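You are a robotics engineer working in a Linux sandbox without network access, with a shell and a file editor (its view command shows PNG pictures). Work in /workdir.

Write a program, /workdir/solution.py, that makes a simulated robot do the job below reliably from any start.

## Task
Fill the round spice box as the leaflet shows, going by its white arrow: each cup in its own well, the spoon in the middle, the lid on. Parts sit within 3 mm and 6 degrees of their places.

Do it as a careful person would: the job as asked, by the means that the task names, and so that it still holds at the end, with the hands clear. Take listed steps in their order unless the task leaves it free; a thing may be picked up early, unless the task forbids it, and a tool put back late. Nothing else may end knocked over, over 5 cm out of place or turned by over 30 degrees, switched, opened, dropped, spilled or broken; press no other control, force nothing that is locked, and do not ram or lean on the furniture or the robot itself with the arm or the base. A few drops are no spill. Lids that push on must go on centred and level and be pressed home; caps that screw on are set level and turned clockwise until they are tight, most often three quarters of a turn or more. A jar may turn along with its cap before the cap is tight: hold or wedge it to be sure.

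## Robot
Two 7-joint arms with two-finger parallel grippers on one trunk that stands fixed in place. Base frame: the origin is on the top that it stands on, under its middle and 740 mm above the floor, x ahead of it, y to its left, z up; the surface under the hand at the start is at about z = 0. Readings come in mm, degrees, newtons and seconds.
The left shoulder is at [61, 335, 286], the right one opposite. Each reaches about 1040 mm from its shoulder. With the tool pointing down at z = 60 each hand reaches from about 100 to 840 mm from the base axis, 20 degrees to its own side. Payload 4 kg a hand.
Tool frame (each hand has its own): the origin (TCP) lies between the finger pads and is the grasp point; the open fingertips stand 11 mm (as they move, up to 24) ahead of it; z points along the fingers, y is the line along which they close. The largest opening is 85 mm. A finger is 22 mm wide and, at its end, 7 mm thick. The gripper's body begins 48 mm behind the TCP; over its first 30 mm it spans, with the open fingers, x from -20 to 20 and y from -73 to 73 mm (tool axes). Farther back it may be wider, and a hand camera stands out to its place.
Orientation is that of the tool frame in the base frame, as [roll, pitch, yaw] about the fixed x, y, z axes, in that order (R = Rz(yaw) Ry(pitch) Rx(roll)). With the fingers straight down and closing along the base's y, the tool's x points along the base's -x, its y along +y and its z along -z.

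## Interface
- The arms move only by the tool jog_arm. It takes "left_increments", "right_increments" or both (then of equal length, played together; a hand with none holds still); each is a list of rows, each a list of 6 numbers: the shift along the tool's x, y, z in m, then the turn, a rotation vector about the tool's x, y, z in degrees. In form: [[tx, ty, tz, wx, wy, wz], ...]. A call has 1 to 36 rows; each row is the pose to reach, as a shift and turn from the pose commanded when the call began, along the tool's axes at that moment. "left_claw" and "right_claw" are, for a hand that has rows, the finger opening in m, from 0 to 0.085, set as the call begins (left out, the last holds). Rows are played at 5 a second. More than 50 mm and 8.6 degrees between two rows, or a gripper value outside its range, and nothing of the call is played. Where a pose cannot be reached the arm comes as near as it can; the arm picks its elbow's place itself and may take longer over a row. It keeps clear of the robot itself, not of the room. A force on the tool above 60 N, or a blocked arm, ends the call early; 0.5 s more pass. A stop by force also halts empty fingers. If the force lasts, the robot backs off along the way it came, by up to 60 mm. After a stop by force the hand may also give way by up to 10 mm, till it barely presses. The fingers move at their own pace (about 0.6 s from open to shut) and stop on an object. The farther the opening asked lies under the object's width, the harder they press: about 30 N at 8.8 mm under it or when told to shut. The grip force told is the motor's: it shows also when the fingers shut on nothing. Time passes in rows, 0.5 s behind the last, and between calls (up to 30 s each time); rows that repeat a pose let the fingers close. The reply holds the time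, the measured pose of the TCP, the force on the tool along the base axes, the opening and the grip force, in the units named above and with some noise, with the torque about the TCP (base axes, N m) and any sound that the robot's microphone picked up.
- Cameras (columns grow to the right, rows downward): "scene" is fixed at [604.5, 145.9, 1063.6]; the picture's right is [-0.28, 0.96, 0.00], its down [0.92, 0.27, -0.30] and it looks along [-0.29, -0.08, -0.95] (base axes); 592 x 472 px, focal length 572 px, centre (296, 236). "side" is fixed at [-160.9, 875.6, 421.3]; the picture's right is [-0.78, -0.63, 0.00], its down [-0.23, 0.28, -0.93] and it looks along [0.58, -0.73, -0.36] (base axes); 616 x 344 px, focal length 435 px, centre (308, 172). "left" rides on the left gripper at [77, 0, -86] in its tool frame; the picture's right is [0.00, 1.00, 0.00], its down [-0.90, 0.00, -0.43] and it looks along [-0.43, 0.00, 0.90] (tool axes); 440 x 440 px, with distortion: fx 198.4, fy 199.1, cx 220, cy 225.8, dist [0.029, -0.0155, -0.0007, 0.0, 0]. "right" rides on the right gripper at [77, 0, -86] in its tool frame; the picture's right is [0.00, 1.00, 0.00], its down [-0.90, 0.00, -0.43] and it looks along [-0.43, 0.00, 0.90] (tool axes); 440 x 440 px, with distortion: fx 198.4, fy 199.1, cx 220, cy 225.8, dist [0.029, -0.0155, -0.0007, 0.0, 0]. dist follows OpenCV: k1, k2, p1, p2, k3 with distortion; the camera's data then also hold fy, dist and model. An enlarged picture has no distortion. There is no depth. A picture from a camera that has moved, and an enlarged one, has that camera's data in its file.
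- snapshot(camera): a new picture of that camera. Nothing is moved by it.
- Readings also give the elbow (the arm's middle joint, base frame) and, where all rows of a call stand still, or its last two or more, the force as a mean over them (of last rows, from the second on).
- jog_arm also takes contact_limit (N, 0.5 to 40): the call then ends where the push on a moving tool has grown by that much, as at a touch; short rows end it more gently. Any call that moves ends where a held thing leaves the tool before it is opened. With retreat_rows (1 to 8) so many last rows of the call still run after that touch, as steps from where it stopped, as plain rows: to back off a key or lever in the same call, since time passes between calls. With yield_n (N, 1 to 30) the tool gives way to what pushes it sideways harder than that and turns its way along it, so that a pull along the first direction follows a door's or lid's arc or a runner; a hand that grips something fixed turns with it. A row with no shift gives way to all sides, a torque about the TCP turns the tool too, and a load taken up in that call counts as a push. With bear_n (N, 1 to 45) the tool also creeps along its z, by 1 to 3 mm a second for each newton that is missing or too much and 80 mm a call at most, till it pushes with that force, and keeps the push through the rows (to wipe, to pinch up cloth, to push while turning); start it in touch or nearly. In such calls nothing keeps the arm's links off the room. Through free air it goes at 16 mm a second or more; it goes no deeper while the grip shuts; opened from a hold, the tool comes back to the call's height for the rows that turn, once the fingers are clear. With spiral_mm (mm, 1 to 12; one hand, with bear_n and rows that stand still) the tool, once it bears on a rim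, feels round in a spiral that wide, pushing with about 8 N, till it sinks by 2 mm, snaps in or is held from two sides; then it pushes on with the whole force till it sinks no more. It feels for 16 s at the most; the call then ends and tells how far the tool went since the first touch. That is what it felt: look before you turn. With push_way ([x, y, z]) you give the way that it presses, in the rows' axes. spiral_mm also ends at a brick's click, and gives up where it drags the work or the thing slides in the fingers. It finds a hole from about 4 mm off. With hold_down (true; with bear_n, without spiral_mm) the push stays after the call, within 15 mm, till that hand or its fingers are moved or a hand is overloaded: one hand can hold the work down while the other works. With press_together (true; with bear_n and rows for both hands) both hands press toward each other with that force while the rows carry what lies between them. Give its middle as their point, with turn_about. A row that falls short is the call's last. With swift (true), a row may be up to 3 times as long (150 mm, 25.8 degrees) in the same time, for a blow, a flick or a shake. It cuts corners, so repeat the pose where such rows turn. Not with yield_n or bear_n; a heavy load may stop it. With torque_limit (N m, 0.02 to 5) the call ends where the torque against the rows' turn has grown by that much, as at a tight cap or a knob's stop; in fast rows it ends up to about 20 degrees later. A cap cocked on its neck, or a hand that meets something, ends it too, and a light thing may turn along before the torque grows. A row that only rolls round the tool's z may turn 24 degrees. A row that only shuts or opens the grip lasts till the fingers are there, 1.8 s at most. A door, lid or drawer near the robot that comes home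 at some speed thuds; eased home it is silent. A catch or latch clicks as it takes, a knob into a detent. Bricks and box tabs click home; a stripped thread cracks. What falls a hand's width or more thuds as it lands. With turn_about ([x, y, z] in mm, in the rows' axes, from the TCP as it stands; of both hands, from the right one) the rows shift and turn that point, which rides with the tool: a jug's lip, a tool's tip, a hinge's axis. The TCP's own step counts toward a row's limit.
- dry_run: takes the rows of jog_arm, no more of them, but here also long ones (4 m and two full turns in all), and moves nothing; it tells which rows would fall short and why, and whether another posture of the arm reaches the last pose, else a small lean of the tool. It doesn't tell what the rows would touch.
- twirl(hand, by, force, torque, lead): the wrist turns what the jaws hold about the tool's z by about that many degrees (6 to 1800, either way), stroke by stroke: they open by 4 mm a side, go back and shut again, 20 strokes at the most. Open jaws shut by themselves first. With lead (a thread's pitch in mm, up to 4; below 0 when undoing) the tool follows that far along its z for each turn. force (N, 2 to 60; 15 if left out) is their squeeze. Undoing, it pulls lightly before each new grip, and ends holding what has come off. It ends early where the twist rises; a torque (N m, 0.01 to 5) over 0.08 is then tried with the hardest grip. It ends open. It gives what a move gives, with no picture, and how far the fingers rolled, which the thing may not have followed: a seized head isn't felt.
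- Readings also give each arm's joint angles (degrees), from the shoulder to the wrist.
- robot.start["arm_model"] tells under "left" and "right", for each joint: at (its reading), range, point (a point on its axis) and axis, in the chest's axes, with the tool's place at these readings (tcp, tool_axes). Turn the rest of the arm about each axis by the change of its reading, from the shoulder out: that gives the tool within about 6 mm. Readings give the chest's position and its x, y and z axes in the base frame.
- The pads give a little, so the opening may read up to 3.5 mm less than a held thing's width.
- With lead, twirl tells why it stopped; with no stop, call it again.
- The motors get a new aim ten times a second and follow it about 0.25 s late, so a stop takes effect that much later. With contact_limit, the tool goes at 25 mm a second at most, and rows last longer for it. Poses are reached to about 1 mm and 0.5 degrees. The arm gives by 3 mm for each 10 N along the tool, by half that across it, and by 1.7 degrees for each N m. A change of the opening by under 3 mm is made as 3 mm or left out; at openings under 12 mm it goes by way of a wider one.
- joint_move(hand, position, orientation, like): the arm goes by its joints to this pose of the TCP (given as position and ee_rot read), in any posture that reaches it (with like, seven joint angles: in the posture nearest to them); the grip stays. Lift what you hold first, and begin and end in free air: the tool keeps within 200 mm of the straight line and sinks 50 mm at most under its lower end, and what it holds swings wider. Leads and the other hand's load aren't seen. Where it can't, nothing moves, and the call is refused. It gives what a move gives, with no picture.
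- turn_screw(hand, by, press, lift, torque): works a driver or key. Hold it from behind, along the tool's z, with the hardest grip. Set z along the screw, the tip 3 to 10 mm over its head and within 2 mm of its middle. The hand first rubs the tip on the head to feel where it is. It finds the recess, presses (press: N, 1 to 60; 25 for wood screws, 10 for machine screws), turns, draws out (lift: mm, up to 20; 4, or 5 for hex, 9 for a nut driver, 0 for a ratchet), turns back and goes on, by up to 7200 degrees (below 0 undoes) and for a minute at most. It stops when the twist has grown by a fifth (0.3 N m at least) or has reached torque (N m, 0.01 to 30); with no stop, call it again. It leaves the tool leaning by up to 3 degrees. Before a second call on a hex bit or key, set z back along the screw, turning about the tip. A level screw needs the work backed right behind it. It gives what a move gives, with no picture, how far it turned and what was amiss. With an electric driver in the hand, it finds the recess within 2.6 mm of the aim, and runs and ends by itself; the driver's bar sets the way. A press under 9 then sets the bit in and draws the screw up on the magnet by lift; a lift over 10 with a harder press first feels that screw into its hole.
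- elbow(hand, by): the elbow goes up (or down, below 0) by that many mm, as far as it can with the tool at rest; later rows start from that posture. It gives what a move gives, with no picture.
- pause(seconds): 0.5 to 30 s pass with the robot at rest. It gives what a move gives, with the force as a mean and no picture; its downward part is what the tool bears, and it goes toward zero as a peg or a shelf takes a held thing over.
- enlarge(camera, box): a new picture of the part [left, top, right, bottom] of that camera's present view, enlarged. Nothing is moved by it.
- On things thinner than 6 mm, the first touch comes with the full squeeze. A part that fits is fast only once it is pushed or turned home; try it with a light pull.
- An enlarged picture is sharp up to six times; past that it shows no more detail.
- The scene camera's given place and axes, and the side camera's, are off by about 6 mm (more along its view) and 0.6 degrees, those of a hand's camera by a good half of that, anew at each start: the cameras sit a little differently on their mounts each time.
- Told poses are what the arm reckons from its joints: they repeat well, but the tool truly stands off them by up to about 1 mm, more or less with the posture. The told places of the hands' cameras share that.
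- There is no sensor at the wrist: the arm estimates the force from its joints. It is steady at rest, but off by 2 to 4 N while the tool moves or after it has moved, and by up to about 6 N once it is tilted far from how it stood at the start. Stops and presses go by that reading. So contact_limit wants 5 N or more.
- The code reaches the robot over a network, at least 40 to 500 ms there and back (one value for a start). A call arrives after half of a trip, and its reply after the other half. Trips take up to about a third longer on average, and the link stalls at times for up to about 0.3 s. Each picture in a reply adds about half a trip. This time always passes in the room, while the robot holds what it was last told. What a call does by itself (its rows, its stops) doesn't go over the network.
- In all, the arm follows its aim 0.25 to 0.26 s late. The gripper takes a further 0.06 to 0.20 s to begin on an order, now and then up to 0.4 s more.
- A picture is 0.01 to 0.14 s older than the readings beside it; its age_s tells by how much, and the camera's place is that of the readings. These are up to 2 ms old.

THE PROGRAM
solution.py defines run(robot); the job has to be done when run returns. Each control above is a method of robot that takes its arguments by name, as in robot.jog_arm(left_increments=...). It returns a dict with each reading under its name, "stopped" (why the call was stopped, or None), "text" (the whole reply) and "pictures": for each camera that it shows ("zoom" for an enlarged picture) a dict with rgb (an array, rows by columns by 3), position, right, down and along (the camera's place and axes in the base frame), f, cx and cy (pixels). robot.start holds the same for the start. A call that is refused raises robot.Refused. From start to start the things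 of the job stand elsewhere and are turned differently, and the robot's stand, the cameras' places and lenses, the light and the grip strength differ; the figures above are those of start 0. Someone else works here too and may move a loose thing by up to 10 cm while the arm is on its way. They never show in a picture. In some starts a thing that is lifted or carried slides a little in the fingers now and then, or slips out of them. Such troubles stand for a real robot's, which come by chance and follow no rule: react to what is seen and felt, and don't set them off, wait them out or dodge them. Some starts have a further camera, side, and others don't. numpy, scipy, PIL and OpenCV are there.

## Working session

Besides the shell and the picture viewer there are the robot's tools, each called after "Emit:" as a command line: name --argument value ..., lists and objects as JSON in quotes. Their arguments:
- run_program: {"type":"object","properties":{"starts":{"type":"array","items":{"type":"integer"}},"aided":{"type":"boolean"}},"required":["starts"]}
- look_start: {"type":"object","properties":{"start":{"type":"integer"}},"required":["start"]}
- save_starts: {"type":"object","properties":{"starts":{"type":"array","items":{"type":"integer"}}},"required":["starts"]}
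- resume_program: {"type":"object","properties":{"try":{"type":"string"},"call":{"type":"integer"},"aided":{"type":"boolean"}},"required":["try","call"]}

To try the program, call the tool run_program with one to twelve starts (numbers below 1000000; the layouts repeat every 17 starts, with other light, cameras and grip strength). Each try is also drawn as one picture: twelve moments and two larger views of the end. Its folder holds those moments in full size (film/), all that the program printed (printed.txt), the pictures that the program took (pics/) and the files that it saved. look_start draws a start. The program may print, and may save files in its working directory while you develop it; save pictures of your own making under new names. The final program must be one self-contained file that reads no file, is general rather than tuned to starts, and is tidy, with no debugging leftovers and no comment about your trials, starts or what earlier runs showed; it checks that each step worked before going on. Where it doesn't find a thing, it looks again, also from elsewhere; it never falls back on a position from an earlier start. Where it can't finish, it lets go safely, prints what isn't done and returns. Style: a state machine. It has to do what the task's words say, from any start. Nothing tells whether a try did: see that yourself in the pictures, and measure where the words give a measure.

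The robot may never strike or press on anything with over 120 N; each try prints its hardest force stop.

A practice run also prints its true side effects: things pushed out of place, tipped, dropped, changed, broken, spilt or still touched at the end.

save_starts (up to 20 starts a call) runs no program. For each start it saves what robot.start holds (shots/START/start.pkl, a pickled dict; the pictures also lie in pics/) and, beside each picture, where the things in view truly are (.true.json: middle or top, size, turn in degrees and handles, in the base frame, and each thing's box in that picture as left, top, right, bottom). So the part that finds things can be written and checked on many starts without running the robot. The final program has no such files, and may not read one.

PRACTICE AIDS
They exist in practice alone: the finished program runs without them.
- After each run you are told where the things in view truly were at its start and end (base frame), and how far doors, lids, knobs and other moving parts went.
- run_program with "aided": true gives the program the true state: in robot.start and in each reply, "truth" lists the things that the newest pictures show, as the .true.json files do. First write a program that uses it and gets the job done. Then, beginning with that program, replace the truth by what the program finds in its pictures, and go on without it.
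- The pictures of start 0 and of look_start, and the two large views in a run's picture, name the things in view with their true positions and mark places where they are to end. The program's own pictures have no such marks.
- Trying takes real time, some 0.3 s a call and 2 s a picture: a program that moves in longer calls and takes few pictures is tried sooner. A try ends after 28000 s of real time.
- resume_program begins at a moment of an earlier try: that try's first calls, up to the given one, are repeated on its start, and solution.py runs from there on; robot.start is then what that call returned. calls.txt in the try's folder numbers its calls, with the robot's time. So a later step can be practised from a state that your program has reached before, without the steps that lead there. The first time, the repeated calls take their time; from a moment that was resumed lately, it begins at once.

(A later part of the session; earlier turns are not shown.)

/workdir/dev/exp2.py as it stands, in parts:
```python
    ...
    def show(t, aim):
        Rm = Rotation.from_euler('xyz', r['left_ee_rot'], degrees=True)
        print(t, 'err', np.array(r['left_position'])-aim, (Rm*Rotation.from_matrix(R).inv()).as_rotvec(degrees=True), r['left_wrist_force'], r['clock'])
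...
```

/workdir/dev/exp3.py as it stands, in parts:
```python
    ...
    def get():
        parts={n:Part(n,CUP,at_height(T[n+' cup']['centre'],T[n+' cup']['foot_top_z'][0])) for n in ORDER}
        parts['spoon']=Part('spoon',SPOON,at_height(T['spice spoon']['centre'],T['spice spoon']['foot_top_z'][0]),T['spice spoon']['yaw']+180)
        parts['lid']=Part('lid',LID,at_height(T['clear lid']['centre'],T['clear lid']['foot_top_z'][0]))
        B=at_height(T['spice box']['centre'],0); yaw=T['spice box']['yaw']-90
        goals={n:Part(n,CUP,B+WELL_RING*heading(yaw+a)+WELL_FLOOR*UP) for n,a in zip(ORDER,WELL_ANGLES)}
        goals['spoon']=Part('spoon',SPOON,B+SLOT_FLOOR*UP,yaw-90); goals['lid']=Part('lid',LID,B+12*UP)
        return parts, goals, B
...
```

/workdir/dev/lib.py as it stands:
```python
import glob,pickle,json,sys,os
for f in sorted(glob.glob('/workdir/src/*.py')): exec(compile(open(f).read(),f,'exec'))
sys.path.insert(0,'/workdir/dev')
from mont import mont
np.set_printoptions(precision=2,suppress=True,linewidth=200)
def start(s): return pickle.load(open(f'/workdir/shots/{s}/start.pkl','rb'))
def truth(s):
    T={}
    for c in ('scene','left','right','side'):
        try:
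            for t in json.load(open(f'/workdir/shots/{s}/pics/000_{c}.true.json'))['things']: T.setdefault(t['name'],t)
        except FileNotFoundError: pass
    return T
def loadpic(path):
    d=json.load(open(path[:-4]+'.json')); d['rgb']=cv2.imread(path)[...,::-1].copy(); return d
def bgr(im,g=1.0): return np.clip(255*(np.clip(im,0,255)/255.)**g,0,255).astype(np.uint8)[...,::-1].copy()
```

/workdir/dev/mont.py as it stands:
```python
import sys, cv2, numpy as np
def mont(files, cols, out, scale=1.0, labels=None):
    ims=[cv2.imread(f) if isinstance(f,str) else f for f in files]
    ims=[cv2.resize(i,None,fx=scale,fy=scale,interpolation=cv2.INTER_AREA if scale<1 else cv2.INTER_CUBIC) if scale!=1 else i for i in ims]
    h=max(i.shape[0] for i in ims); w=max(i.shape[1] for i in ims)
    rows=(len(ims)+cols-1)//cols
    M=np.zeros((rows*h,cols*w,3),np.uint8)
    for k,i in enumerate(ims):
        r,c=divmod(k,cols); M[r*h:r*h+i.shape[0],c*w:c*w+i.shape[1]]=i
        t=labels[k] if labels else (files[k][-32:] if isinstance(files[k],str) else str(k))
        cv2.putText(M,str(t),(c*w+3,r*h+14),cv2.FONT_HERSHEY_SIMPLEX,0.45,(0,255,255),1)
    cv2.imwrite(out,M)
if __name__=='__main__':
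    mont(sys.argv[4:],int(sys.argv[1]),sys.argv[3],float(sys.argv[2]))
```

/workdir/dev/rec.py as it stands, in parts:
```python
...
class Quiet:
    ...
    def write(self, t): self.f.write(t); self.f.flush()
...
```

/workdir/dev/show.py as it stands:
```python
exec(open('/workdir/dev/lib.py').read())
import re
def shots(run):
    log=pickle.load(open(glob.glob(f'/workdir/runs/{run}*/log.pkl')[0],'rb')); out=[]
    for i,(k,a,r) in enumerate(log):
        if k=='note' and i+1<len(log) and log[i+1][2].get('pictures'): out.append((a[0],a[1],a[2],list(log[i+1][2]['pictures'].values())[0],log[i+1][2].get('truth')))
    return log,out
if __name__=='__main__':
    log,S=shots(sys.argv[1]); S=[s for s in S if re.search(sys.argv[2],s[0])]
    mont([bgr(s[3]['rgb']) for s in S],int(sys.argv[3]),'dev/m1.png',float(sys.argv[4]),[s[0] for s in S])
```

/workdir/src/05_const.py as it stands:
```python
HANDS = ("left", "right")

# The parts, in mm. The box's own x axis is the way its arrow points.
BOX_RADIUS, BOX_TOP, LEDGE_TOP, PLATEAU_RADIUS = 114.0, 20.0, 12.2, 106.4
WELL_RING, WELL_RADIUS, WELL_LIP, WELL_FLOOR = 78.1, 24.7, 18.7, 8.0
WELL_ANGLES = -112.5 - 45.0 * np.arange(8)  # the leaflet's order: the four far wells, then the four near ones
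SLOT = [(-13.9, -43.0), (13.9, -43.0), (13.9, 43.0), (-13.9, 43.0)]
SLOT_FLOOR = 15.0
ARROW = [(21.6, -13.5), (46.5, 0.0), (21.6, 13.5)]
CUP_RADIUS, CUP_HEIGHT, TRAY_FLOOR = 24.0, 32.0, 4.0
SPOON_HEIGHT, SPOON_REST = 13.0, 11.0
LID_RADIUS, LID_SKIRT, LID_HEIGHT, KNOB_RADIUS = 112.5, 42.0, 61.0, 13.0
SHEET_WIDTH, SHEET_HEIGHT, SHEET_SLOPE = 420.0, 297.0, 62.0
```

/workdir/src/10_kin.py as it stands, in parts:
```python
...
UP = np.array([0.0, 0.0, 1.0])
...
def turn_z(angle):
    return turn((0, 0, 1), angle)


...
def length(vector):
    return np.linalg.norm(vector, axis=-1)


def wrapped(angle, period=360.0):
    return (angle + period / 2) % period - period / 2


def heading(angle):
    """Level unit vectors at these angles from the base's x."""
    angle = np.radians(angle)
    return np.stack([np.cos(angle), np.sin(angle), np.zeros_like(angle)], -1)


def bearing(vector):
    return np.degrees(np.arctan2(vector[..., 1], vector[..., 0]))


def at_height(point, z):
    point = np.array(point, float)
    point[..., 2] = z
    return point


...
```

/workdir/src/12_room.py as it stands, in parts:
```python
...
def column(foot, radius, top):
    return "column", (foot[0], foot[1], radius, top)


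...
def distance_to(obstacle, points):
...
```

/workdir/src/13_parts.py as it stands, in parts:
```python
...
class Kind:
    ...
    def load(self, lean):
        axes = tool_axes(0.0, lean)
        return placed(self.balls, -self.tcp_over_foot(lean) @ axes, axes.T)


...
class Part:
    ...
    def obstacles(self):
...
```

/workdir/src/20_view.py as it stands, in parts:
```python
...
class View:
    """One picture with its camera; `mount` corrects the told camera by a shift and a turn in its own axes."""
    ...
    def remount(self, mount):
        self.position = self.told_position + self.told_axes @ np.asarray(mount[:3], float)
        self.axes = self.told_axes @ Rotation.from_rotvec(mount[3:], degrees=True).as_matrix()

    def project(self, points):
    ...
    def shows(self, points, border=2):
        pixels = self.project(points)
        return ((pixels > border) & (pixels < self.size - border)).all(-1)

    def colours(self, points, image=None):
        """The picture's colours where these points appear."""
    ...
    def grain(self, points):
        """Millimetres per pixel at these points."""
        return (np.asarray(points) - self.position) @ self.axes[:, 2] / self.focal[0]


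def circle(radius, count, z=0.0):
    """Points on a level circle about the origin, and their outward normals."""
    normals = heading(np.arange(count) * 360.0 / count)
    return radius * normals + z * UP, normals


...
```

Emit:
run_program --starts '[0,1,2,4,5,6]' --aided true

```text
start 0: the program ran to its end; ended at 394 s after 201 calls; force stops 0; side effects: none; picture: runs/011_start0/film.png
truly, at the start (base frame, mm): spice box middle [373.0, 42.0, 10.0], turned -86.0 degrees; turmeric cup middle [195.0, 197.0, 16.0], turned 13.0 degrees; clove cup middle [485.0, 387.0, 20.0], turned 96.0 degrees; rose petal cup middle [142.0, 451.0, 16.0], turned 94.0 degrees; cardamom cup middle [388.0, 404.0, 20.0], turned -90.0 degrees; chilli cup middle [470.0, 322.0, 20.0], turned -90.0 degrees; rock sugar cup middle [306.0, 360.0, 20.0], turned -74.0 degrees; cinnamon cup middle [388.0, 240.0, 20.0], turned -90.0 degrees; dried peel cup middle [478.0, 256.0, 20.0], turned -104.0 degrees; spice spoon middle [388.0, 322.0, 18.0], turned -90.0 degrees; clear lid middle [388.0, -218.0, 31.0], turned -90.0 degrees; napkin middle [315.0, 543.0, 20.0], its own corners [[324.0, 557.0, 1.0], [218.0, 487.0, 3.0], [215.0, 583.0, 8.0], [319.0, 518.0, 54.0]], 19% lying open; spice box leaflet middle [631.0, 76.0, 133.0], turned -89.0 degrees; cup tray middle [388.0, 322.0, 7.0], turned -90.0 degrees
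truly, at the end (base frame, mm): spice box middle [373.0, 42.0, 10.0], turned -86.0 degrees; turmeric cup middle [407.0, -28.0, 24.0], turned 101.0 degrees; clove cup middle [447.0, 17.0, 24.0], turned 77.0 degrees; rose petal cup middle [443.0, 77.0, 24.0], turned 20.0 degrees; cardamom cup middle [398.0, 116.0, 24.0], turned -134.0 degrees; chilli cup middle [338.0, 112.0, 24.0], turned -106.0 degrees; rock sugar cup middle [299.0, 67.0, 24.0], turned -146.0 degrees; cinnamon cup middle [303.0, 8.0, 24.0], turned -85.0 degrees; dried peel cup middle [348.0, -32.0, 24.0], turned -153.0 degrees; spice spoon middle [373.0, 42.0, 22.0], turned -86.0 degrees; clear lid middle [373.0, 42.0, 43.0], turned -60.0 degrees; napkin middle [315.0, 543.0, 20.0], its own corners [[324.0, 557.0, 1.0], [218.0, 487.0, 3.0], [215.0, 583.0, 8.0], [319.0, 518.0, 54.0]], 19% lying open

start 1: the program ran to its end; ended at 351 s after 187 calls; force stops 0; side effects: none; picture: runs/011_start1/film.png
truly, at the start (base frame, mm): spice box middle [365.0, 45.0, 10.0], turned -89.0 degrees; turmeric cup middle [306.0, 240.0, 20.0], turned -90.0 degrees; clove cup middle [470.0, 404.0, 20.0], turned -90.0 degrees; rose petal cup middle [207.0, 388.0, 16.0], turned -82.0 degrees; cardamom cup middle [388.0, 404.0, 20.0], turned -90.0 degrees; chilli cup middle [470.0, 322.0, 20.0], turned -90.0 degrees; rock sugar cup middle [333.0, 336.0, 20.0], turned 75.0 degrees; cinnamon cup middle [388.0, 240.0, 20.0], turned -90.0 degrees; dried peel cup middle [470.0, 240.0, 20.0], turned -90.0 degrees; spice spoon middle [388.0, 322.0, 18.0], turned -90.0 degrees; clear lid middle [376.0, -209.0, 31.0], turned -93.0 degrees; spice box leaflet middle [620.0, 52.0, 133.0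], turned -90.0 degrees; cup tray middle [388.0, 322.0, 7.0], turned -90.0 degrees; napkin middle [315.0, 543.0, 20.0], its own corners [[324.0, 557.0, 1.0], [218.0, 487.0, 3.0], [215.0, 583.0, 8.0], [319.0, 518.0, 54.0]], 19% lying open
truly, at the end (base frame, mm): spice box middle [365.0, 45.0, 10.0], turned -89.0 degrees; turmeric cup middle [396.0, -26.0, 24.0], turned -62.0 degrees; clove cup middle [438.0, 16.0, 24.0], turned -126.0 degrees; rose petal cup middle [437.0, 76.0, 24.0], turned -125.0 degrees; cardamom cup middle [394.0, 118.0, 24.0], turned -138.0 degrees; chilli cup middle [334.0, 117.0, 24.0], turned -116.0 degrees; rock sugar cup middle [292.0, 74.0, 24.0], turned 12.0 degrees; cinnamon cup middle [294.0, 14.0, 24.0], turned -80.0 degrees; dried peel cup middle [337.0, -28.0, 24.0], turned -130.0 degrees; spice spoon middle [365.0, 45.0, 22.0], turned -89.0 degrees; clear lid middle [365.0, 46.0, 43.0], turned -61.0 degrees; napkin middle [315.0, 543.0, 20.0], its own corners [[324.0, 557.0, 1.0], [218.0, 487.0, 3.0], [215.0, 583.0, 8.0], [319.0, 518.0, 54.0]], 19% lying open

start 2: the program ran to its end; ended at 422 s after 210 calls; force stops 0; side effects: none; picture: runs/011_start2/film.png
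truly, at the start (base frame, mm): spice box middle [348.0, -49.0, 10.0], turned -96.0 degrees; turmeric cup middle [116.0, 227.0, 16.0], turned 167.0 degrees; clove cup middle [470.0, 304.0, 20.0], turned -90.0 degrees; rose petal cup middle [196.0, 335.0, 16.0], turned -81.0 degrees; cardamom cup middle [399.0, 319.0, 20.0], turned 128.0 degrees; chilli cup middle [470.0, 222.0, 20.0], turned -90.0 degrees; rock sugar cup middle [306.0, 222.0, 20.0], turned -90.0 degrees; cinnamon cup middle [388.0, 140.0, 20.0], turned -90.0 degrees; dried peel cup middle [459.0, 149.0, 20.0], turned 2.0 degrees; spice spoon middle [388.0, 222.0, 18.0], turned -90.0 degrees; clear lid middle [378.0, -313.0, 31.0], turned -95.0 degrees; spice box leaflet middle [625.0, -66.0, 133.0], turned -89.0 degrees; cup tray middle [388.0, 222.0, 7.0], turned -90.0 degrees; napkin middle [315.0, 443.0, 20.0], its own corners [[324.0, 457.0, 1.0], [218.0, 387.0, 3.0], [215.0, 483.0, 8.0], [319.0, 418.0, 54.0]], 19% lying open
truly, at the end (base frame, mm): spice box middle [348.0, -49.0, 10.0], turned -96.0 degrees; turmeric cup middle [370.0, -125.0, 24.0], turned -98.0 degrees; clove cup middle [417.0, -87.0, 24.0], turned -128.0 degrees; rose petal cup middle [424.0, -27.0, 24.0], turned 17.0 degrees; cardamom cup middle [386.0, 20.0, 24.0], turned 82.0 degrees; chilli cup middle [326.0, 25.0, 24.0], turned -126.0 degrees; rock sugar cup middle [280.0, -12.0, 24.0], turned -135.0 degrees; cinnamon cup middle [274.0, -71.0, 24.0], turned -92.0 degrees; dried peel cup middle [311.0, -118.0, 24.0], turned -42.0 degrees; spice spoon middle [349.0, -50.0, 22.0], turned -96.0 degrees; clear lid middle [348.0, -48.0, 43.0], turned -44.0 degrees; napkin middle [315.0, 443.0, 20.0], its own corners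 [[324.0, 457.0, 1.0], [218.0, 387.0, 3.0], [215.0, 483.0, 8.0], [319.0, 418.0, 54.0]], 19% lying open

start 4: the program crashed; ended at 82 s after 33 calls; force stops 0; side effects: none; picture: runs/011_start4/film.png
truly, at the start (base frame, mm): spice box middle [372.0, -49.0, 10.0], turned -95.0 degrees; turmeric cup middle [138.0, 134.0, 16.0], turned -60.0 degrees; clove cup middle [470.0, 304.0, 20.0], turned -90.0 degrees; rose petal cup middle [164.0, 254.0, 16.0], turned -98.0 degrees; cardamom cup middle [405.0, 304.0, 20.0], turned -94.0 degrees; chilli cup middle [470.0, 222.0, 20.0], turned -90.0 degrees; rock sugar cup middle [312.0, 195.0, 20.0], turned -103.0 degrees; cinnamon cup middle [388.0, 140.0, 20.0], turned -90.0 degrees; dried peel cup middle [470.0, 140.0, 20.0], turned -90.0 degrees; spice spoon middle [388.0, 222.0, 18.0], turned -90.0 degrees; clear lid middle [371.0, -311.0, 31.0], turned -95.0 degrees; spice box leaflet middle [620.0, -48.0, 133.0], turned -90.0 degrees; cup tray middle [388.0, 222.0, 7.0], turned -90.0 degrees; napkin middle [315.0, 443.0, 20.0], its own corners [[324.0, 457.0, 1.0], [218.0, 387.0, 3.0], [215.0, 483.0, 8.0], [319.0, 418.0, 54.0]], 19% lying open
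truly, at the end (base frame, mm): spice box middle [372.0, -49.0, 10.0], turned -95.0 degrees; turmeric cup middle [138.0, 134.0, 16.0], turned -60.0 degrees; clove cup middle [470.0, 304.0, 20.0], turned -90.0 degrees; rose petal cup middle [164.0, 254.0, 16.0], turned -98.0 degrees; cardamom cup middle [326.0, 290.0, 20.0], turned -87.0 degrees; chilli cup middle [470.0, 222.0, 20.0], turned -90.0 degrees; rock sugar cup middle [312.0, 195.0, 20.0], turned -103.0 degrees; cinnamon cup middle [388.0, 140.0, 20.0], turned -90.0 degrees; dried peel cup middle [470.0, 140.0, 20.0], turned -90.0 degrees; spice spoon middle [388.0, 222.0, 18.0], turned -90.0 degrees; clear lid middle [371.0, -311.0, 31.0], turned -95.0 degrees; spice box leaflet middle [620.0, -48.0, 133.0], turned -90.0 degrees
Traceback (most recent call last):
  File "solution.py", line 854, in run2
    try: do(n, hand); break
         ~~^^^^^^^^^
  File "solution.py", line 846, in do
    hand.glide([shifted(end, 60*UP)])
    ~~~~~~~~~~^^^^^^^^^^^^^^^^^^^^^^^
  File "solution.py", line 712, in glide
    raise Setback(f"the {self.name} arm was stopped on its way")
<run_path>.Setback: the left arm was stopped on its way

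During handling of the above exception, another exception occurred:

Traceback (most recent call last):
  File "solution.py", line 764, in run
    try: run2(Recorder(robot))
         ~~~~^^^^^^^^^^^^^^^^^
  File "solution.py", line 862, in run2
    hand.glide([shifted(hand.pose, 40*UP)])
    ~~~~~~~~~~^^^^^^^^^^^^^^^^^^^^^^^^^^^^^
  File "solution.py", line 712, in glide
    raise Setback(f"the {self.name} arm was stopped on its way")
<run_path>.Setback: the left arm was stopped on its way

start 5: the program crashed; ended at 8 s after 5 calls; force stops 0; side effects: none; picture: runs/011_start5/film.png
truly, at the start (base frame, mm): spice box middle [377.0, -49.0, 10.0], turned -88.0 degrees; turmeric cup middle [170.0, 120.0, 16.0], turned -54.0 degrees; clove cup middle [470.0, 304.0, 20.0], turned -90.0 degrees; rose petal cup middle [177.0, 315.0, 16.0], turned 73.0 degrees; cardamom cup middle [388.0, 304.0, 20.0], turned -90.0 degrees; chilli cup middle [439.0, 230.0, 20.0], turned -90.0 degrees; rock sugar cup middle [306.0, 222.0, 20.0], turned -90.0 degrees; cinnamon cup middle [400.0, 132.0, 20.0], turned 148.0 degrees; dried peel cup middle [470.0, 140.0, 20.0], turned -90.0 degrees; spice spoon middle [388.0, 222.0, 18.0], turned -90.0 degrees; clear lid middle [359.0, -317.0, 31.0], turned -87.0 degrees; spice box leaflet middle [620.0, -48.0, 133.0], turned -90.0 degrees; napkin middle [315.0, 443.0, 20.0], its own corners [[324.0, 457.0, 1.0], [218.0, 387.0, 3.0], [215.0, 483.0, 8.0], [319.0, 418.0, 54.0]], 19% lying open; cup tray middle [388.0, 222.0, 7.0], turned -90.0 degrees
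truly, at the end (base frame, mm): spice box middle [377.0, -49.0, 10.0], turned -88.0 degrees; turmeric cup middle [170.0, 120.0, 16.0], turned -54.0 degrees; clove cup middle [470.0, 304.0, 20.0], turned -90.0 degrees; rose petal cup middle [177.0, 315.0, 16.0], turned 73.0 degrees; cardamom cup middle [388.0, 304.0, 20.0], turned -90.0 degrees; chilli cup middle [439.0, 230.0, 20.0], turned -90.0 degrees; rock sugar cup middle [306.0, 222.0, 20.0], turned -90.0 degrees; cinnamon cup middle [400.0, 132.0, 20.0], turned 148.0 degrees; dried peel cup middle [470.0, 140.0, 20.0], turned -90.0 degrees; spice spoon middle [388.0, 222.0, 18.0], turned -90.0 degrees; clear lid middle [359.0, -317.0, 31.0], turned -87.0 degrees; napkin middle [315.0, 443.0, 20.0], its own corners [[324.0, 457.0, 1.0], [218.0, 387.0, 3.0], [215.0, 483.0, 8.0], [319.0, 418.0, 54.0]], 19% lying open
Traceback (most recent call last):
  File "solution.py", line 631, in call
    reply = getattr(self.robot, control)(**arguments)
  File "solution.py", line 748, in f
    r = getattr(self._r, name)(**k)
Refused: it found no way there; nothing moved

The above exception was the direct cause of the following exception:

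Traceback (most recent call last):
  File "solution.py", line 764, in run
    try: run2(Recorder(robot))
         ~~~~^^^^^^^^^^^^^^^^^
  File "solution.py", line 848, in run2
    calib(rig.hands['left'])
    ~~~~~^^^^^^^^^^^^^^^^^^^
  File "solution.py", line 811, in calib
    k = np.argmin(c+0.1*np.abs(q-hand.joints).sum(1)); travel(hand, q[k]); hand.glide([ps[i[k]]])
                                                       ~~~~~~^^^^^^^^^^^^
  File "solution.py", line 786, in travel
    hand.swing(path)
    ~~~~~~~~~~^^^^^^
  File "solution.py", line 727, in swing
    reply = self.rig.call("joint_move", hand=self.name, position=position.tolist(),
  File "solution.py", line 633, in call
    raise Setback(f"{control} was refused: {refusal}") from refusal
<run_path>.Setback: joint_move was refused: it found no way there; nothing moved

start 6: the program ran to its end; ended at 473 s after 201 calls; force stops 0; side effects: none; picture: runs/011_start6/film.png
truly, at the start (base frame, mm): spice box middle [374.0, -144.0, 10.0], turned -49.0 degrees; turmeric cup middle [-16.0, -101.0, 16.0], turned 115.0 degrees; clove cup middle [188.0, 194.0, 20.0], turned -45.0 degrees; rose petal cup middle [-106.0, 14.0, 16.0], turned -35.0 degrees; cardamom cup middle [130.0, 136.0, 20.0], turned -45.0 degrees; chilli cup middle [247.0, 148.0, 20.0], turned -28.0 degrees; rock sugar cup middle [130.0, 20.0, 20.0], turned -45.0 degrees; cinnamon cup middle [246.0, 20.0, 20.0], turned -45.0 degrees; dried peel cup middle [304.0, 78.0, 20.0], turned -45.0 degrees; spice spoon middle [188.0, 78.0, 18.0], turned -45.0 degrees; clear lid middle [570.0, -304.0, 31.0], turned -45.0 degrees; spice box leaflet middle [543.0, 51.0, 133.0], turned -45.0 degrees; cup tray middle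 [188.0, 78.0, 7.0], turned -45.0 degrees
truly, at the end (base frame, mm): spice box middle [374.0, -145.0, 10.0], turned -49.0 degrees; turmeric cup middle [444.0, -179.0, 24.0], turned 162.0 degrees; clove cup middle [449.0, -120.0, 24.0], turned 115.0 degrees; rose petal cup middle [410.0, -75.0, 24.0], turned -7.0 degrees; cardamom cup middle [349.0, -70.0, 24.0], turned -13.0 degrees; chilli cup middle [304.0, -110.0, 24.0], turned -56.0 degrees; rock sugar cup middle [300.0, -170.0, 24.0], turned -41.0 degrees; cinnamon cup middle [339.0, -215.0, 24.0], turned -49.0 degrees; dried peel cup middle [399.0, -218.0, 24.0], turned -57.0 degrees; spice spoon middle [374.0, -146.0, 22.0], turned -49.0 degrees; clear lid middle [374.0, -146.0, 43.0], turned -15.0 degrees
```

```bash
cd /workdir; for s in 0 1 2 4 6; do echo == $s; grep -v "moved\|carry 2 .. \|gripped True 4[78]\|placed False" runs/011_start$s/out.txt | cut -c1-230; done; tail -22 runs/011_start4/out.txt | cut -c1-200; python - <<'E'
import pickle
log=pickle.load(open('runs/011_start5/log.pkl','rb'))
for k,a,r in log:
    if k=='joint_move': print(a, r['left_joint angles'])
E
```

```text
== 0
cardamom grasp [388.  404.   39.7 260.    0. ] 41 37.1
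rose petal grasp [146.7 456.6  38.3 230.   32. ] 63 64.5
clove grasp [485.  387.   39.7 280.    0. ] 40 95.7
   # 68 jog_arm stopped: stopped in row 7 (left hand): the held thing left the tool; the commanded pose is now the measured one
SETBACK the left arm was stopped on its way 38.4 [485.2 387.   89.7]
clove grasp [482.  387.   39.7 280.    0. ] 40 113.7
turmeric grasp [198.9 193.7  38.3 140.   22. ] 54 138.4
dried peel grasp [478.  256.   39.7 240.    0. ] 45 168.8
cinnamon grasp [388.  240.   39.7 290.    0. ] 42 194.7
rock sugar grasp [308.9 360.   41.6 180.   12. ] 51 222.2
chilli grasp [470.  322.   39.7 220.    0. ] 39 257.0
spoon grasp [388. 310.  40. 270.   0.] 73 292.0
  gripped True 12.1 26.8
  placed True [ 0.2 -0.  -0.5] 12.1
lid grasp [ 388. -218.   71.  150.    0.] 35 351.8
  gripped True 26.0 26.4
  placed True [0.  0.2 0.1] 26.0
== 1
cardamom grasp [388.  404.   39.7 240.    0. ] 44 35.4
rose petal grasp [211.8 389.8  38.3 200.   22. ] 85 61.9
clove grasp [470.  404.   39.7 300.    0. ] 40 90.5
turmeric grasp [308.7 241.   41.6 200.   12. ] 48 119.0
dried peel grasp [470.  240.   39.7 220.    0. ] 40 148.7
  placed True [ 0.1 -0.2 -0.5] 47.9
cinnamon grasp [388.  240.   39.7 290.    0. ] 42 174.5
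rock sugar grasp [333.  336.   39.7 170.    0. ] 83 201.4
chilli grasp [470.  322.   39.7 230.    0. ] 39 231.3
spoon grasp [388. 310.  40. 270.   0.] 73 258.3
  gripped True 11.9 30.0
lid grasp [ 376. -209.   71.   40.    0.] 36 315.4
  gripped True 25.2 26.2
  placed True [ 0.2  0.4 -0.3] 25.2
== 2
cardamom grasp [399.  319.   39.7 310.    0. ] 41 40.4
rose petal grasp [203.2 336.3  38.3 190.   32. ] 67 67.6
clove grasp [470.  304.   39.7 290.    0. ] 41 99.2
turmeric grasp [119.6 220.7  38.3 120.   32. ] 71 127.3
dried peel grasp [459.  149.   39.7  40.    0. ] 39 158.5
cinnamon grasp [388.  140.   39.7 290.    0. ] 37 192.2
rock sugar grasp [306.  222.   39.7 310.    0. ] 84 221.7
   # 150 jog_arm stopped: stopped in row 7 (left hand): the held thing left the tool; the commanded pose is now the measured one
SETBACK the left arm was stopped on its way 38.0 [293.3 116.1  89.4]
rock sugar grasp [304.  146.   39.7 100.    0. ] 48 243.0
chilli grasp [470.  222.   39.7 230.    0. ] 36 271.4
   # 183 jog_arm stopped: stopped in row 4 (left hand): the held thing left the tool; the commanded pose is now the measured one
SETBACK the left arm was stopped on its way 38.0 [443.7 186.2  89.8]
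chilli grasp [468.  217.   39.7 230.    0. ] 36 301.4
spoon grasp [388. 210.  40. 270.   0.] 69 325.8
  gripped True 12.0 19.9
lid grasp [ 378. -313.   71.  230.    0.] 39 385.9
  gripped True 25.6 18.4
  placed True [-0.1  0.1  0.3] 25.6
== 4
cardamom grasp [405.  304.   39.7  30.    0. ] 45 41.2
  gripped True 38.4 0.0
  SLID [-82.1 269.7 -50. ]
  placed True [ 0.1  0.2 -3.5] 38.4
SETBACK the left arm was stopped on its way 58.4 [ 489.2 -248.3  131.6]
== 6
cardamom grasp [130.5 133.2  41.6 100.   12. ] 83 53.5
rose petal grasp [-114.3   21.    36.1  320.    52. ] 114 84.5
  carry 4 87 47.5
clove grasp [191.9 190.7  42.3 140.   22. ] 63 142.8
  placed True [ 0.2 -0.2 -0.5] 47.5
turmeric grasp [ -16.  -101.    35.7  230.     0. ] 58 182.2
  placed True [ 0.4 -0.7  0.2] 47.5
dried peel grasp [304.   78.   39.7 240.    0. ] 41 213.3
cinnamon grasp [246.   20.   39.7 340.    0. ] 37 242.8
  placed True [ 0.2 -0.1 -0. ] 47.5
rock sugar grasp [130.   20.   39.7 140.    0. ] 58 275.1
chilli grasp [247.5 145.2  41.6 100.   12. ] 47 310.5
spoon grasp [196.5  69.5  40.  315.    0. ] 87 352.6
  gripped True 12.0 19.1
lid grasp [ 570. -304.   71.   90.    0.] 32 430.7
  gripped True 25.2 17.6
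  placed True [-0.2 -0.2  0.2] 25.2
cardamom grasp [405.  304.   39.7  30.    0. ] 45 41.2
  gripped True 38.4 0.0
  carry 2 26 38.4
  moved cardamom cup [326.0, 290.0, 20.0] [4.0, 36.0] -87.0 0
  SLID [-82.1 269.7 -50. ]
  placed True [ 0.1  0.2 -3.5] 38.4
SETBACK the left arm was stopped on its way 58.4 [ 489.2 -248.3  131.6]
{'hand': 'right', 'position': [189.9000000070485, -555.166604975883, 329.99999999723104], 'orientation': [179.99999999992636, 2.055147212974466e-10, 29.999999999887997], 'like': [-60.09966569731244, -6.512723146025202, 0.1575013347976295, 108.31312778853454, 0.029065974292828756, 78.20416371984224, 90.25792681004314]} [27.2, 24.6, 55.3, 78.0, -20.0, 87.6, -153.7]
{'hand': 'left', 'position': [105.04848676246735, 586.0499026900019, 330.00002005884835], 'orientation': [-179.99999934868634, 2.525159393303945e-06, -100.0000006002374], 'like': [30.33681662951197, 16.001313110490937, 131.01339978041392, 109.64805510759656, -12.160469924696782, 81.21027832784485, -156.31039049714815]} [24.8, 18.6, 128.9, 109.8, -14.6, 82.2, -152.3]
```

```bash
cd /workdir; export OMP_NUM_THREADS=1; python - <<'E'
s=open('src/20_view.py').read()
a=s.index("def circle(")
open('src/20_view.py','w').write(s[:a].rstrip()+"\n")
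E
cat > src/22_fit.py <<'E'


# ---------------------------------------------------------------- fitting outlines to edges

BRIGHTER, DARKER, OFF_WOOD = (1 / 3, 1 / 3, 1 / 3), (-1 / 3, -1 / 3, -1 / 3), (-0.3, 0.8, 0.3)


def outline(points, normals, change, line=False):
    """Rows of point, outward normal, the step in log colour sought along it, and 1 where it is a thin line instead."""
    return np.column_stack([points, normals, np.broadcast_to(change, points.shape), np.full(len(points), float(line))])


def circle(radius, count, z=0.0, centre=0.0):
    """Points on a level circle, and their outward normals."""
    normals = heading(np.arange(count) * 360.0 / count)
    return centre + radius * normals + z * UP, normals


def polygon(corners, spacing, z, inset=2.5):
    """Points along a level, counter-clockwise polygon, short of its corners, and their outward normals."""
    corners = np.column_stack([corners, np.full(len(corners), z)])
    points, normals = [], []
    for start, end in zip(corners, np.roll(corners, -1, 0)):
        side = length(end - start)
        steps = np.linspace(inset, side - inset, int(side / spacing) + 1)[:, None]
        points.append(start + steps * (end - start) / side)
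        normals.append(np.cross(end - start, UP) / side + 0 * steps)
    return np.concatenate(points), np.concatenate(normals)


def silhouette(rings, count, eye):
    """The outermost points, as the eye sees them, of a turned body given by rings (radius, z)."""
    normals = circle(1, count)[1]
    points = np.array([radius * normals + z * UP for radius, z in rings])
    ground = eye + (points - eye) * eye[2] / (eye[2] - points[..., 2:])
    return points[(ground * normals).sum(-1).argmax(0), np.arange(count)], normals


def find_edges(view, points, normals, tangents, rows, reach):
    """How far along its normal the edge of each outline point lies, preferring near ones, and its strength."""
    step = max(0.4 * float(np.median(view.grain(points))), reach / 24)
    offsets = np.arange(-int(reach / step) - 5, int(reach / step) + 6) * step
    spots = (points[:, None, None] + offsets[:, None, None] * normals[:, None, None]
             + np.linspace(-2.5, 2.5, 3)[:, None] * step * tangents[:, None, None])
    signal = (np.log(view.colours(spots).mean(2) + 12) * rows[:, None, 6:9]).sum(-1)
    slope = 7 * ndimage.gaussian_filter1d(signal, 2.0, axis=1, order=1, mode="nearest")
    ridge = 3 * (ndimage.gaussian_filter1d(signal, 1.5, mode="nearest") - ndimage.gaussian_filter1d(signal, 4.0, mode="nearest"))
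    response = np.where(rows[:, 9:] > 0, ridge, slope)
    peaks = (response[:, 1:-1] >= response[:, :-2]) & (response[:, 1:-1] > response[:, 2:])
    score = response[:, 1:-1] * peaks * np.exp(-0.5 * (offsets[1:-1] / reach) ** 2) * (np.abs(offsets[1:-1]) <= reach)
    index, best = np.arange(len(points)), score.argmax(1) + 1
    before, top, after = (response[index, best + k] for k in (-1, 0, 1))
    fraction = np.clip(0.5 * (before - after) / np.minimum(before - 2 * top + after, -1e-9), -1, 1)
    return offsets[best] + fraction * step, np.where(score.max(1) > 0, top, 0.0)


def hidden(view, points, obstacles):
    """Which points lie behind one of the obstacles."""
    toward = view.position - points
    toward /= length(toward)[:, None]
    samples = points[:, None] + np.geomspace(4, 110, 14)[:, None] * toward[:, None]
    return np.any([(distance_to(obstacle, samples) < 0).any(1) for obstacle in obstacles] + [~view.shows(points)], axis=0)


class Sighting:
    """The edges of a body that one view shows near where the body is thought to be."""

    def __init__(self, view, shape, origin, axes, reach, obstacles):
        rows = shape((view.position - origin) @ axes)
        rows = rows[~hidden(view, origin + rows[:, :3] @ axes.T, obstacles)]
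        self.view, self.points, self.normals, self.weights = view, rows[:, :3], rows[:, 3:6], np.zeros(len(rows))
        self.pixels = np.zeros((0, 2))
        if len(rows):
            points, normals = origin + self.points @ axes.T, self.normals @ axes.T
            offsets, strength = find_edges(view, points, normals, np.cross(normals, axes[:, 2]), rows, reach)
            self.pixels = view.project(points + offsets[:, None] * normals)
            self.weights = np.clip(strength / 0.2, 0, 1)
        self.rays = view.rays(self.pixels) @ view.axes if len(rows) else np.zeros((0, 3))

    def errors(self, origin, axes):
        """Millimetres by which the edges miss the outline of a body at this pose."""
        eye, rays = (self.view.position - origin) @ axes, self.rays @ self.view.axes.T @ axes
        planes = np.cross(np.cross(self.normals, UP), rays)
        return ((self.points - eye) * planes).sum(-1) / length(planes)


def robust_fit(errors_of, weights, start, prior, sigmas, scale):
    """Reweighted least squares that ignores errors far beyond `scale` and keeps near the prior."""
    values = np.array(start, float)
    for _ in range(4):
        errors = errors_of(values)
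        slopes = np.array([errors_of(values + 0.01 * unit) - errors for unit in np.eye(len(values))]) * 100
        trust = weights / (1 + (errors / scale) ** 2) ** 2 / (3 * scale) ** 2
        values -= np.linalg.solve((slopes * trust) @ slopes.T + np.diag(sigmas ** -2.0),
                                  (slopes * trust) @ errors + (values - prior) / sigmas ** 2)
    return values


def moved(origin, axes, frame, change):
    """A pose after a shift along, and a turn about, the axes of a frame."""
    return origin + frame @ change[:3], Rotation.from_rotvec(frame @ change[3:], degrees=True).as_matrix() @ axes


def fit_body(view, shape, origin, axes, sigmas, reaches, obstacles=(), frame=np.eye(3)):
    """Refines a body's pose by its edges; also gives the share of its visible outline that was found."""
    change, sigmas = np.zeros(6), np.maximum(sigmas, 1e-3)
    for reach in reaches:
        seen = Sighting(view, shape, *moved(origin, axes, frame, change), reach, obstacles)
        if len(seen.points) < 12:
            return origin, axes, 0.0
        change = robust_fit(lambda values: seen.errors(*moved(origin, axes, frame, values)),
                            seen.weights, change, 0.0, sigmas, reach / 2.5)
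    origin, axes = moved(origin, axes, frame, change)
    close = np.abs(seen.errors(origin, axes)) < 0.3 + 0.4 * view.grain(origin)
    return origin, axes, float(np.mean(close & (seen.weights > 0.25)))


def box_shape(filled=()):
    """The outline of the box, with the rims of the cups in the wells that are filled."""
    fixed = [outline(*polygon(SLOT, 4, BOX_TOP), BRIGHTER), outline(*polygon(ARROW, 2, BOX_TOP), DARKER)]
    for well, angle in enumerate(WELL_ANGLES):
        if well in filled:
            fixed.append(outline(*circle(RIM_RADIUS, 16, WELL_FLOOR + CUP_HEIGHT, WELL_RING * heading(angle)), BRIGHTER, True))
        else:
            fixed.append(outline(*circle(WELL_RADIUS, 30, WELL_LIP, WELL_RING * heading(angle)), BRIGHTER))
    rings = [(BOX_RADIUS, 0.0), (BOX_RADIUS, LEDGE_TOP), (PLATEAU_RADIUS, BOX_TOP)]
    return lambda eye: np.concatenate(fixed + [outline(*silhouette(rings, 100, eye), OFF_WOOD)])


def calibrate(views, shape, origin, axes, obstacles):
    """The mount of a hand camera and the pose of the box, from several views of the box."""
    values = np.zeros(9)
    sigmas = np.array([4, 4, 8, 0.4, 0.4, 0.4, 30, 30, 10.0])

    def pose(values):
        for view in views:
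            view.remount(values[:6])
        return origin + [values[6], values[7], 0], turn_z(values[8]) @ axes

    fits = [fit_body(view, shape, origin, axes, np.array([20, 20, 10, 1, 1, 6]), (14, 10, 7, 5, 3, 2), obstacles) for view in views]
    sightings = [Sighting(view, shape, *fit[:2], 1.5, obstacles) for view, fit in zip(views, fits)]
    weights = np.concatenate([seen.weights for seen in sightings])
    for scale in (20, 5, 1.5, 0.6):
        values = robust_fit(lambda values: np.concatenate([seen.errors(*pose(values)) for seen in sightings]),
                            weights, values, 0.0, sigmas, scale)
    return values[:6], *pose(values), [fit[2] for fit in fits]
E
sed -i 's/^CUP_RADIUS, CUP_HEIGHT, TRAY_FLOOR = 24.0, 32.0, 4.0/CUP_RADIUS, RIM_RADIUS, CUP_HEIGHT, TRAY_FLOOR = 24.0, 23.5, 32.0, 4.0/' src/05_const.py
cat > dev/cal.py <<'E'
exec(open('/workdir/dev/show.py').read().split("if __name__")[0])
RUNS=['011_start0','011_start1','011_start2','011_start4','011_start6']
def cal(run):
    log,S=shots(run); T={t['name']:t for t in log[0][2]['truth']}; out={}
    for h in HANDS:
        V=[View(s[3]) for s in S if s[0]=='calib' and s[1]==h]
        if not V: continue
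        B=at_height(T['spice box']['centre'],0); yaw=T['spice box']['yaw']-90
        filled=range(8) if h=='right' else ()
        obs=[column(B+WELL_RING*heading(yaw+WELL_ANGLES[k]),24,39) for k in filled]
        m,o,a,q=calibrate(V,box_shape(filled),B+[5,-6,0],turn_z(yaw+2),obs)
        out[h]=(m,o,a,q,o-B,wrapped(bearing(a[:,0])-yaw),[fit_body(v,box_shape(filled),o,a,np.array([5,5,5,0,0,2]),(2,1.5,1),obs)[0]-o for v in V])
    return out
if __name__=='__main__':
    C={}
    for r in RUNS:
        C[r]=cal(r)
        for h,(m,o,a,q,d,dy,ds) in C[r].items(): print(r,h,m,np.array(q),d[:2],round(dy,2),np.array(ds).ravel())
    pickle.dump(C,open('dev/cal.pkl','wb'))
E
time python dev/cal.py
```

```text
011_start0 left [ 2.24  2.27 -7.38 -0.09 -0.01 -0.05] [0.97 0.97 0.96] [ 0.45 -0.96] -0.15 [-0.11  0.14  0.09  0.21 -0.01  0.04 -0.   -0.02 -0.22]
011_start0 right [ 2.06 -1.88 -2.63  0.11 -0.09 -0.08] [0.91 0.93 0.93] [-0.21 -0.95] -0.48 [-0.   -0.02  0.    0.08  0.04 -0.15  0.02 -0.04  0.11]
011_start1 left [-0.37 -3.74 -6.55 -0.37  0.22  0.11] [0.97 0.98 0.99] [0.07 0.07] -0.67 [ 0.03  0.14  0.06  0.01 -0.1   0.1  -0.    0.08 -0.17]
011_start1 right [-2.72 -0.72  0.81  0.07  0.01  0.04] [0.93 0.93 0.93] [0.76 0.28] -0.09 [ 0.13  0.01 -0.19 -0.04 -0.12 -0.07 -0.04  0.09  0.15]
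011_start2 left [-0.67  0.22  3.66  0.26 -0.13 -0.06] [0.94 0.97 0.98] [-0.64  0.08] -0.27 [ 0.05 -0.1   0.01 -0.11  0.08 -0.02  0.11  0.09 -0.1 ]
011_start2 right [ 0.86  0.54 -2.23  0.22  0.12  0.04] [0.91 0.9  0.88] [-0.19 -0.44] -0.23 [-0.   -0.04 -0.01  0.    0.11 -0.17  0.01  0.05 -0.06]
011_start4 left [ 0.41  2.58 -2.1  -0.02  0.08  0.03] [0.95 0.98 0.97] [-0.18 -0.03] 0.51 [-0.04  0.03 -0.04  0.07  0.03  0.    0.   -0.02 -0.06]
011_start6 left [ 0.19  2.54 -2.09  0.   -0.02 -0.03] [0.96 0.98 0.96] [-0.18  1.38] -0.02 [ 0.02  0.09 -0.26  0.01 -0.15  0.03 -0.13  0.04  0.19]
011_start6 right [ 4.12  0.26 -4.56 -0.2   0.01 -0.06] [0.94 0.92 0.9 ] [ 0.84 -0.32] 0.11 [-0.05  0.01 -0.12  0.05  0.09 -0.04 -0.01 -0.05 -0.01]
real	0m4.314s
user	0m3.660s
sys	0m0.484s
```

```bash
cd /workdir; export OMP_NUM_THREADS=1; cat > dev/t1.py <<'E'
exec(open('/workdir/dev/cal.py').read().split("if __name__")[0])
C=pickle.load(open('dev/cal.pkl','rb'))
ims=[];labs=[]
for r in ['011_start0','011_start1','011_start2','011_start6']:
    log,S=shots(r); m=C[r]['left'][0]
    for tag,h,rd,pic,tr in S:
        w=tag.split(' ',1)
        if w[0] in('hover','heldzoom') and w[1] in('rock sugar','clove','cinnamon','turmeric'):
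            t=[t for t in tr if t['name']==w[1]+' cup'][0]; v=View(pic,m); o=at_height(t['centre'],t['foot_top_z'][0])
            sh=lambda eye: outline(*circle(23.5,60,32),BRIGHTER,True)
            o2,a,q=fit_body(v,sh,o,np.eye(3),np.array([3,3,3,0,0,0]),(3,2,1.2))
            az=bearing(v.position-o)
            rr,aa=np.meshgrid(np.arange(18,29,0.11),np.arange(0,360,1.2),indexing='ij')
            im=bgr(v.colours(o2+32*UP+rr[...,None]*heading(aa+az))*1.2,0.9); im[50,::8]=255; ims.append(im); labs.append(f'{tag[:12]} {q:.2f} {(o2-o).round(1)}')
mont(ims[:32],4,'dev/m1.png',1.3,labs)
E
python dev/t1.py
```

```text
Traceback (most recent call last):
  File "/workdir/dev/t1.py", line 1, in <module>
    exec(open('/workdir/dev/cal.py').read().split("if __name__")[0])
    ~~~~^^^^^^^^^^^^^^^^^^^^^^^^^^^^^^^^^^^^^^^^^^^^^^^^^^^^^^^^^^^^
  File "<string>", line 1
    exec(open('/workdir/dev/show.py').read().split("
                                                   ^
SyntaxError: unterminated string literal (detected at line 1)
```

View /workdir/dev/m1.png

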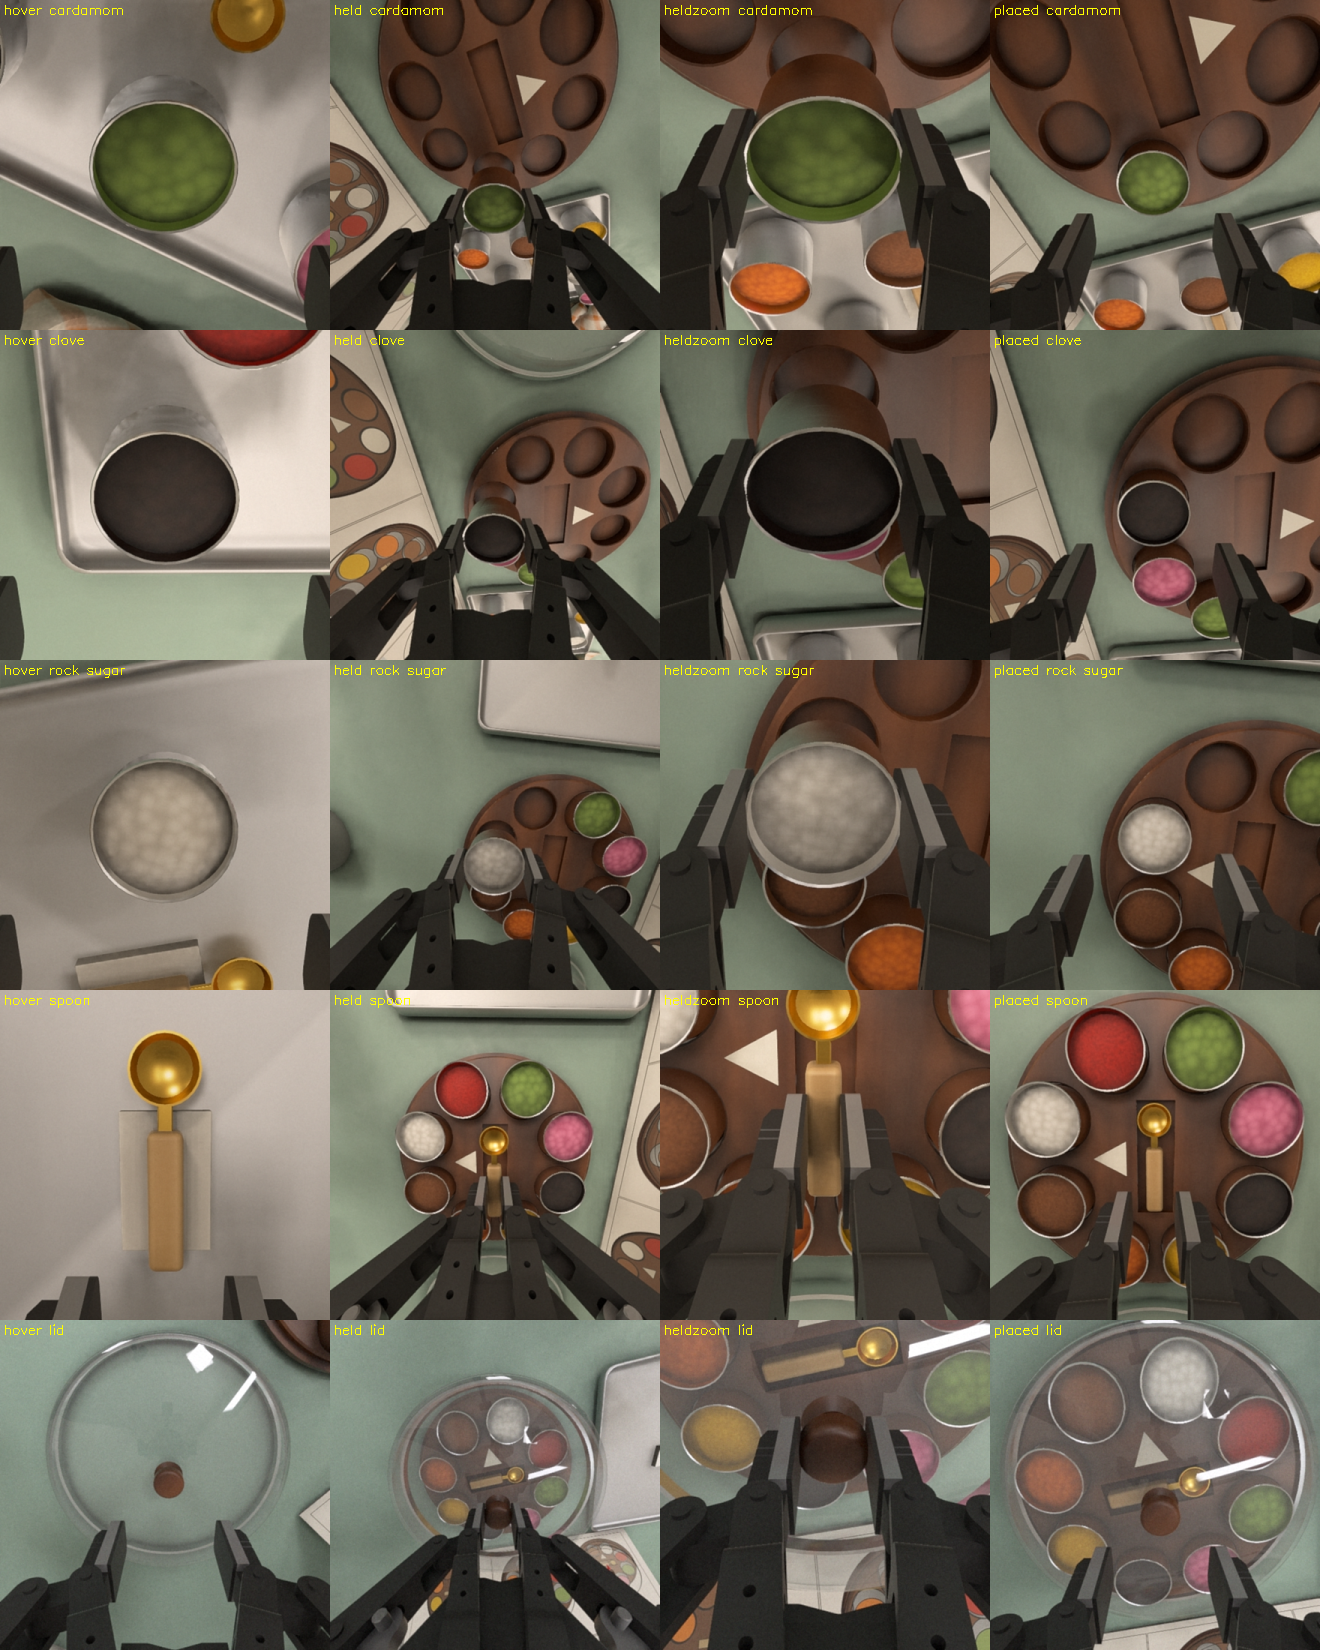

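```bash
cd /workdir; export OMP_NUM_THREADS=1; cat >> dev/lib.py <<'E'
def shots(run):
    log=pickle.load(open(glob.glob(f'/workdir/runs/{run}*/log.pkl')[0],'rb')); out=[]
    for i,(k,a,r) in enumerate(log):
        if k=='note' and i+1<len(log) and log[i+1][2].get('pictures'): out.append((a[0],a[1],a[2],list(log[i+1][2]['pictures'].values())[0],log[i+1][2].get('truth')))
    return log,out
E
sed -i "1s#.*#exec(open('/workdir/dev/lib.py').read())#" dev/t1.py dev/cal.py; python dev/t1.py
```

```text
(no output)
```

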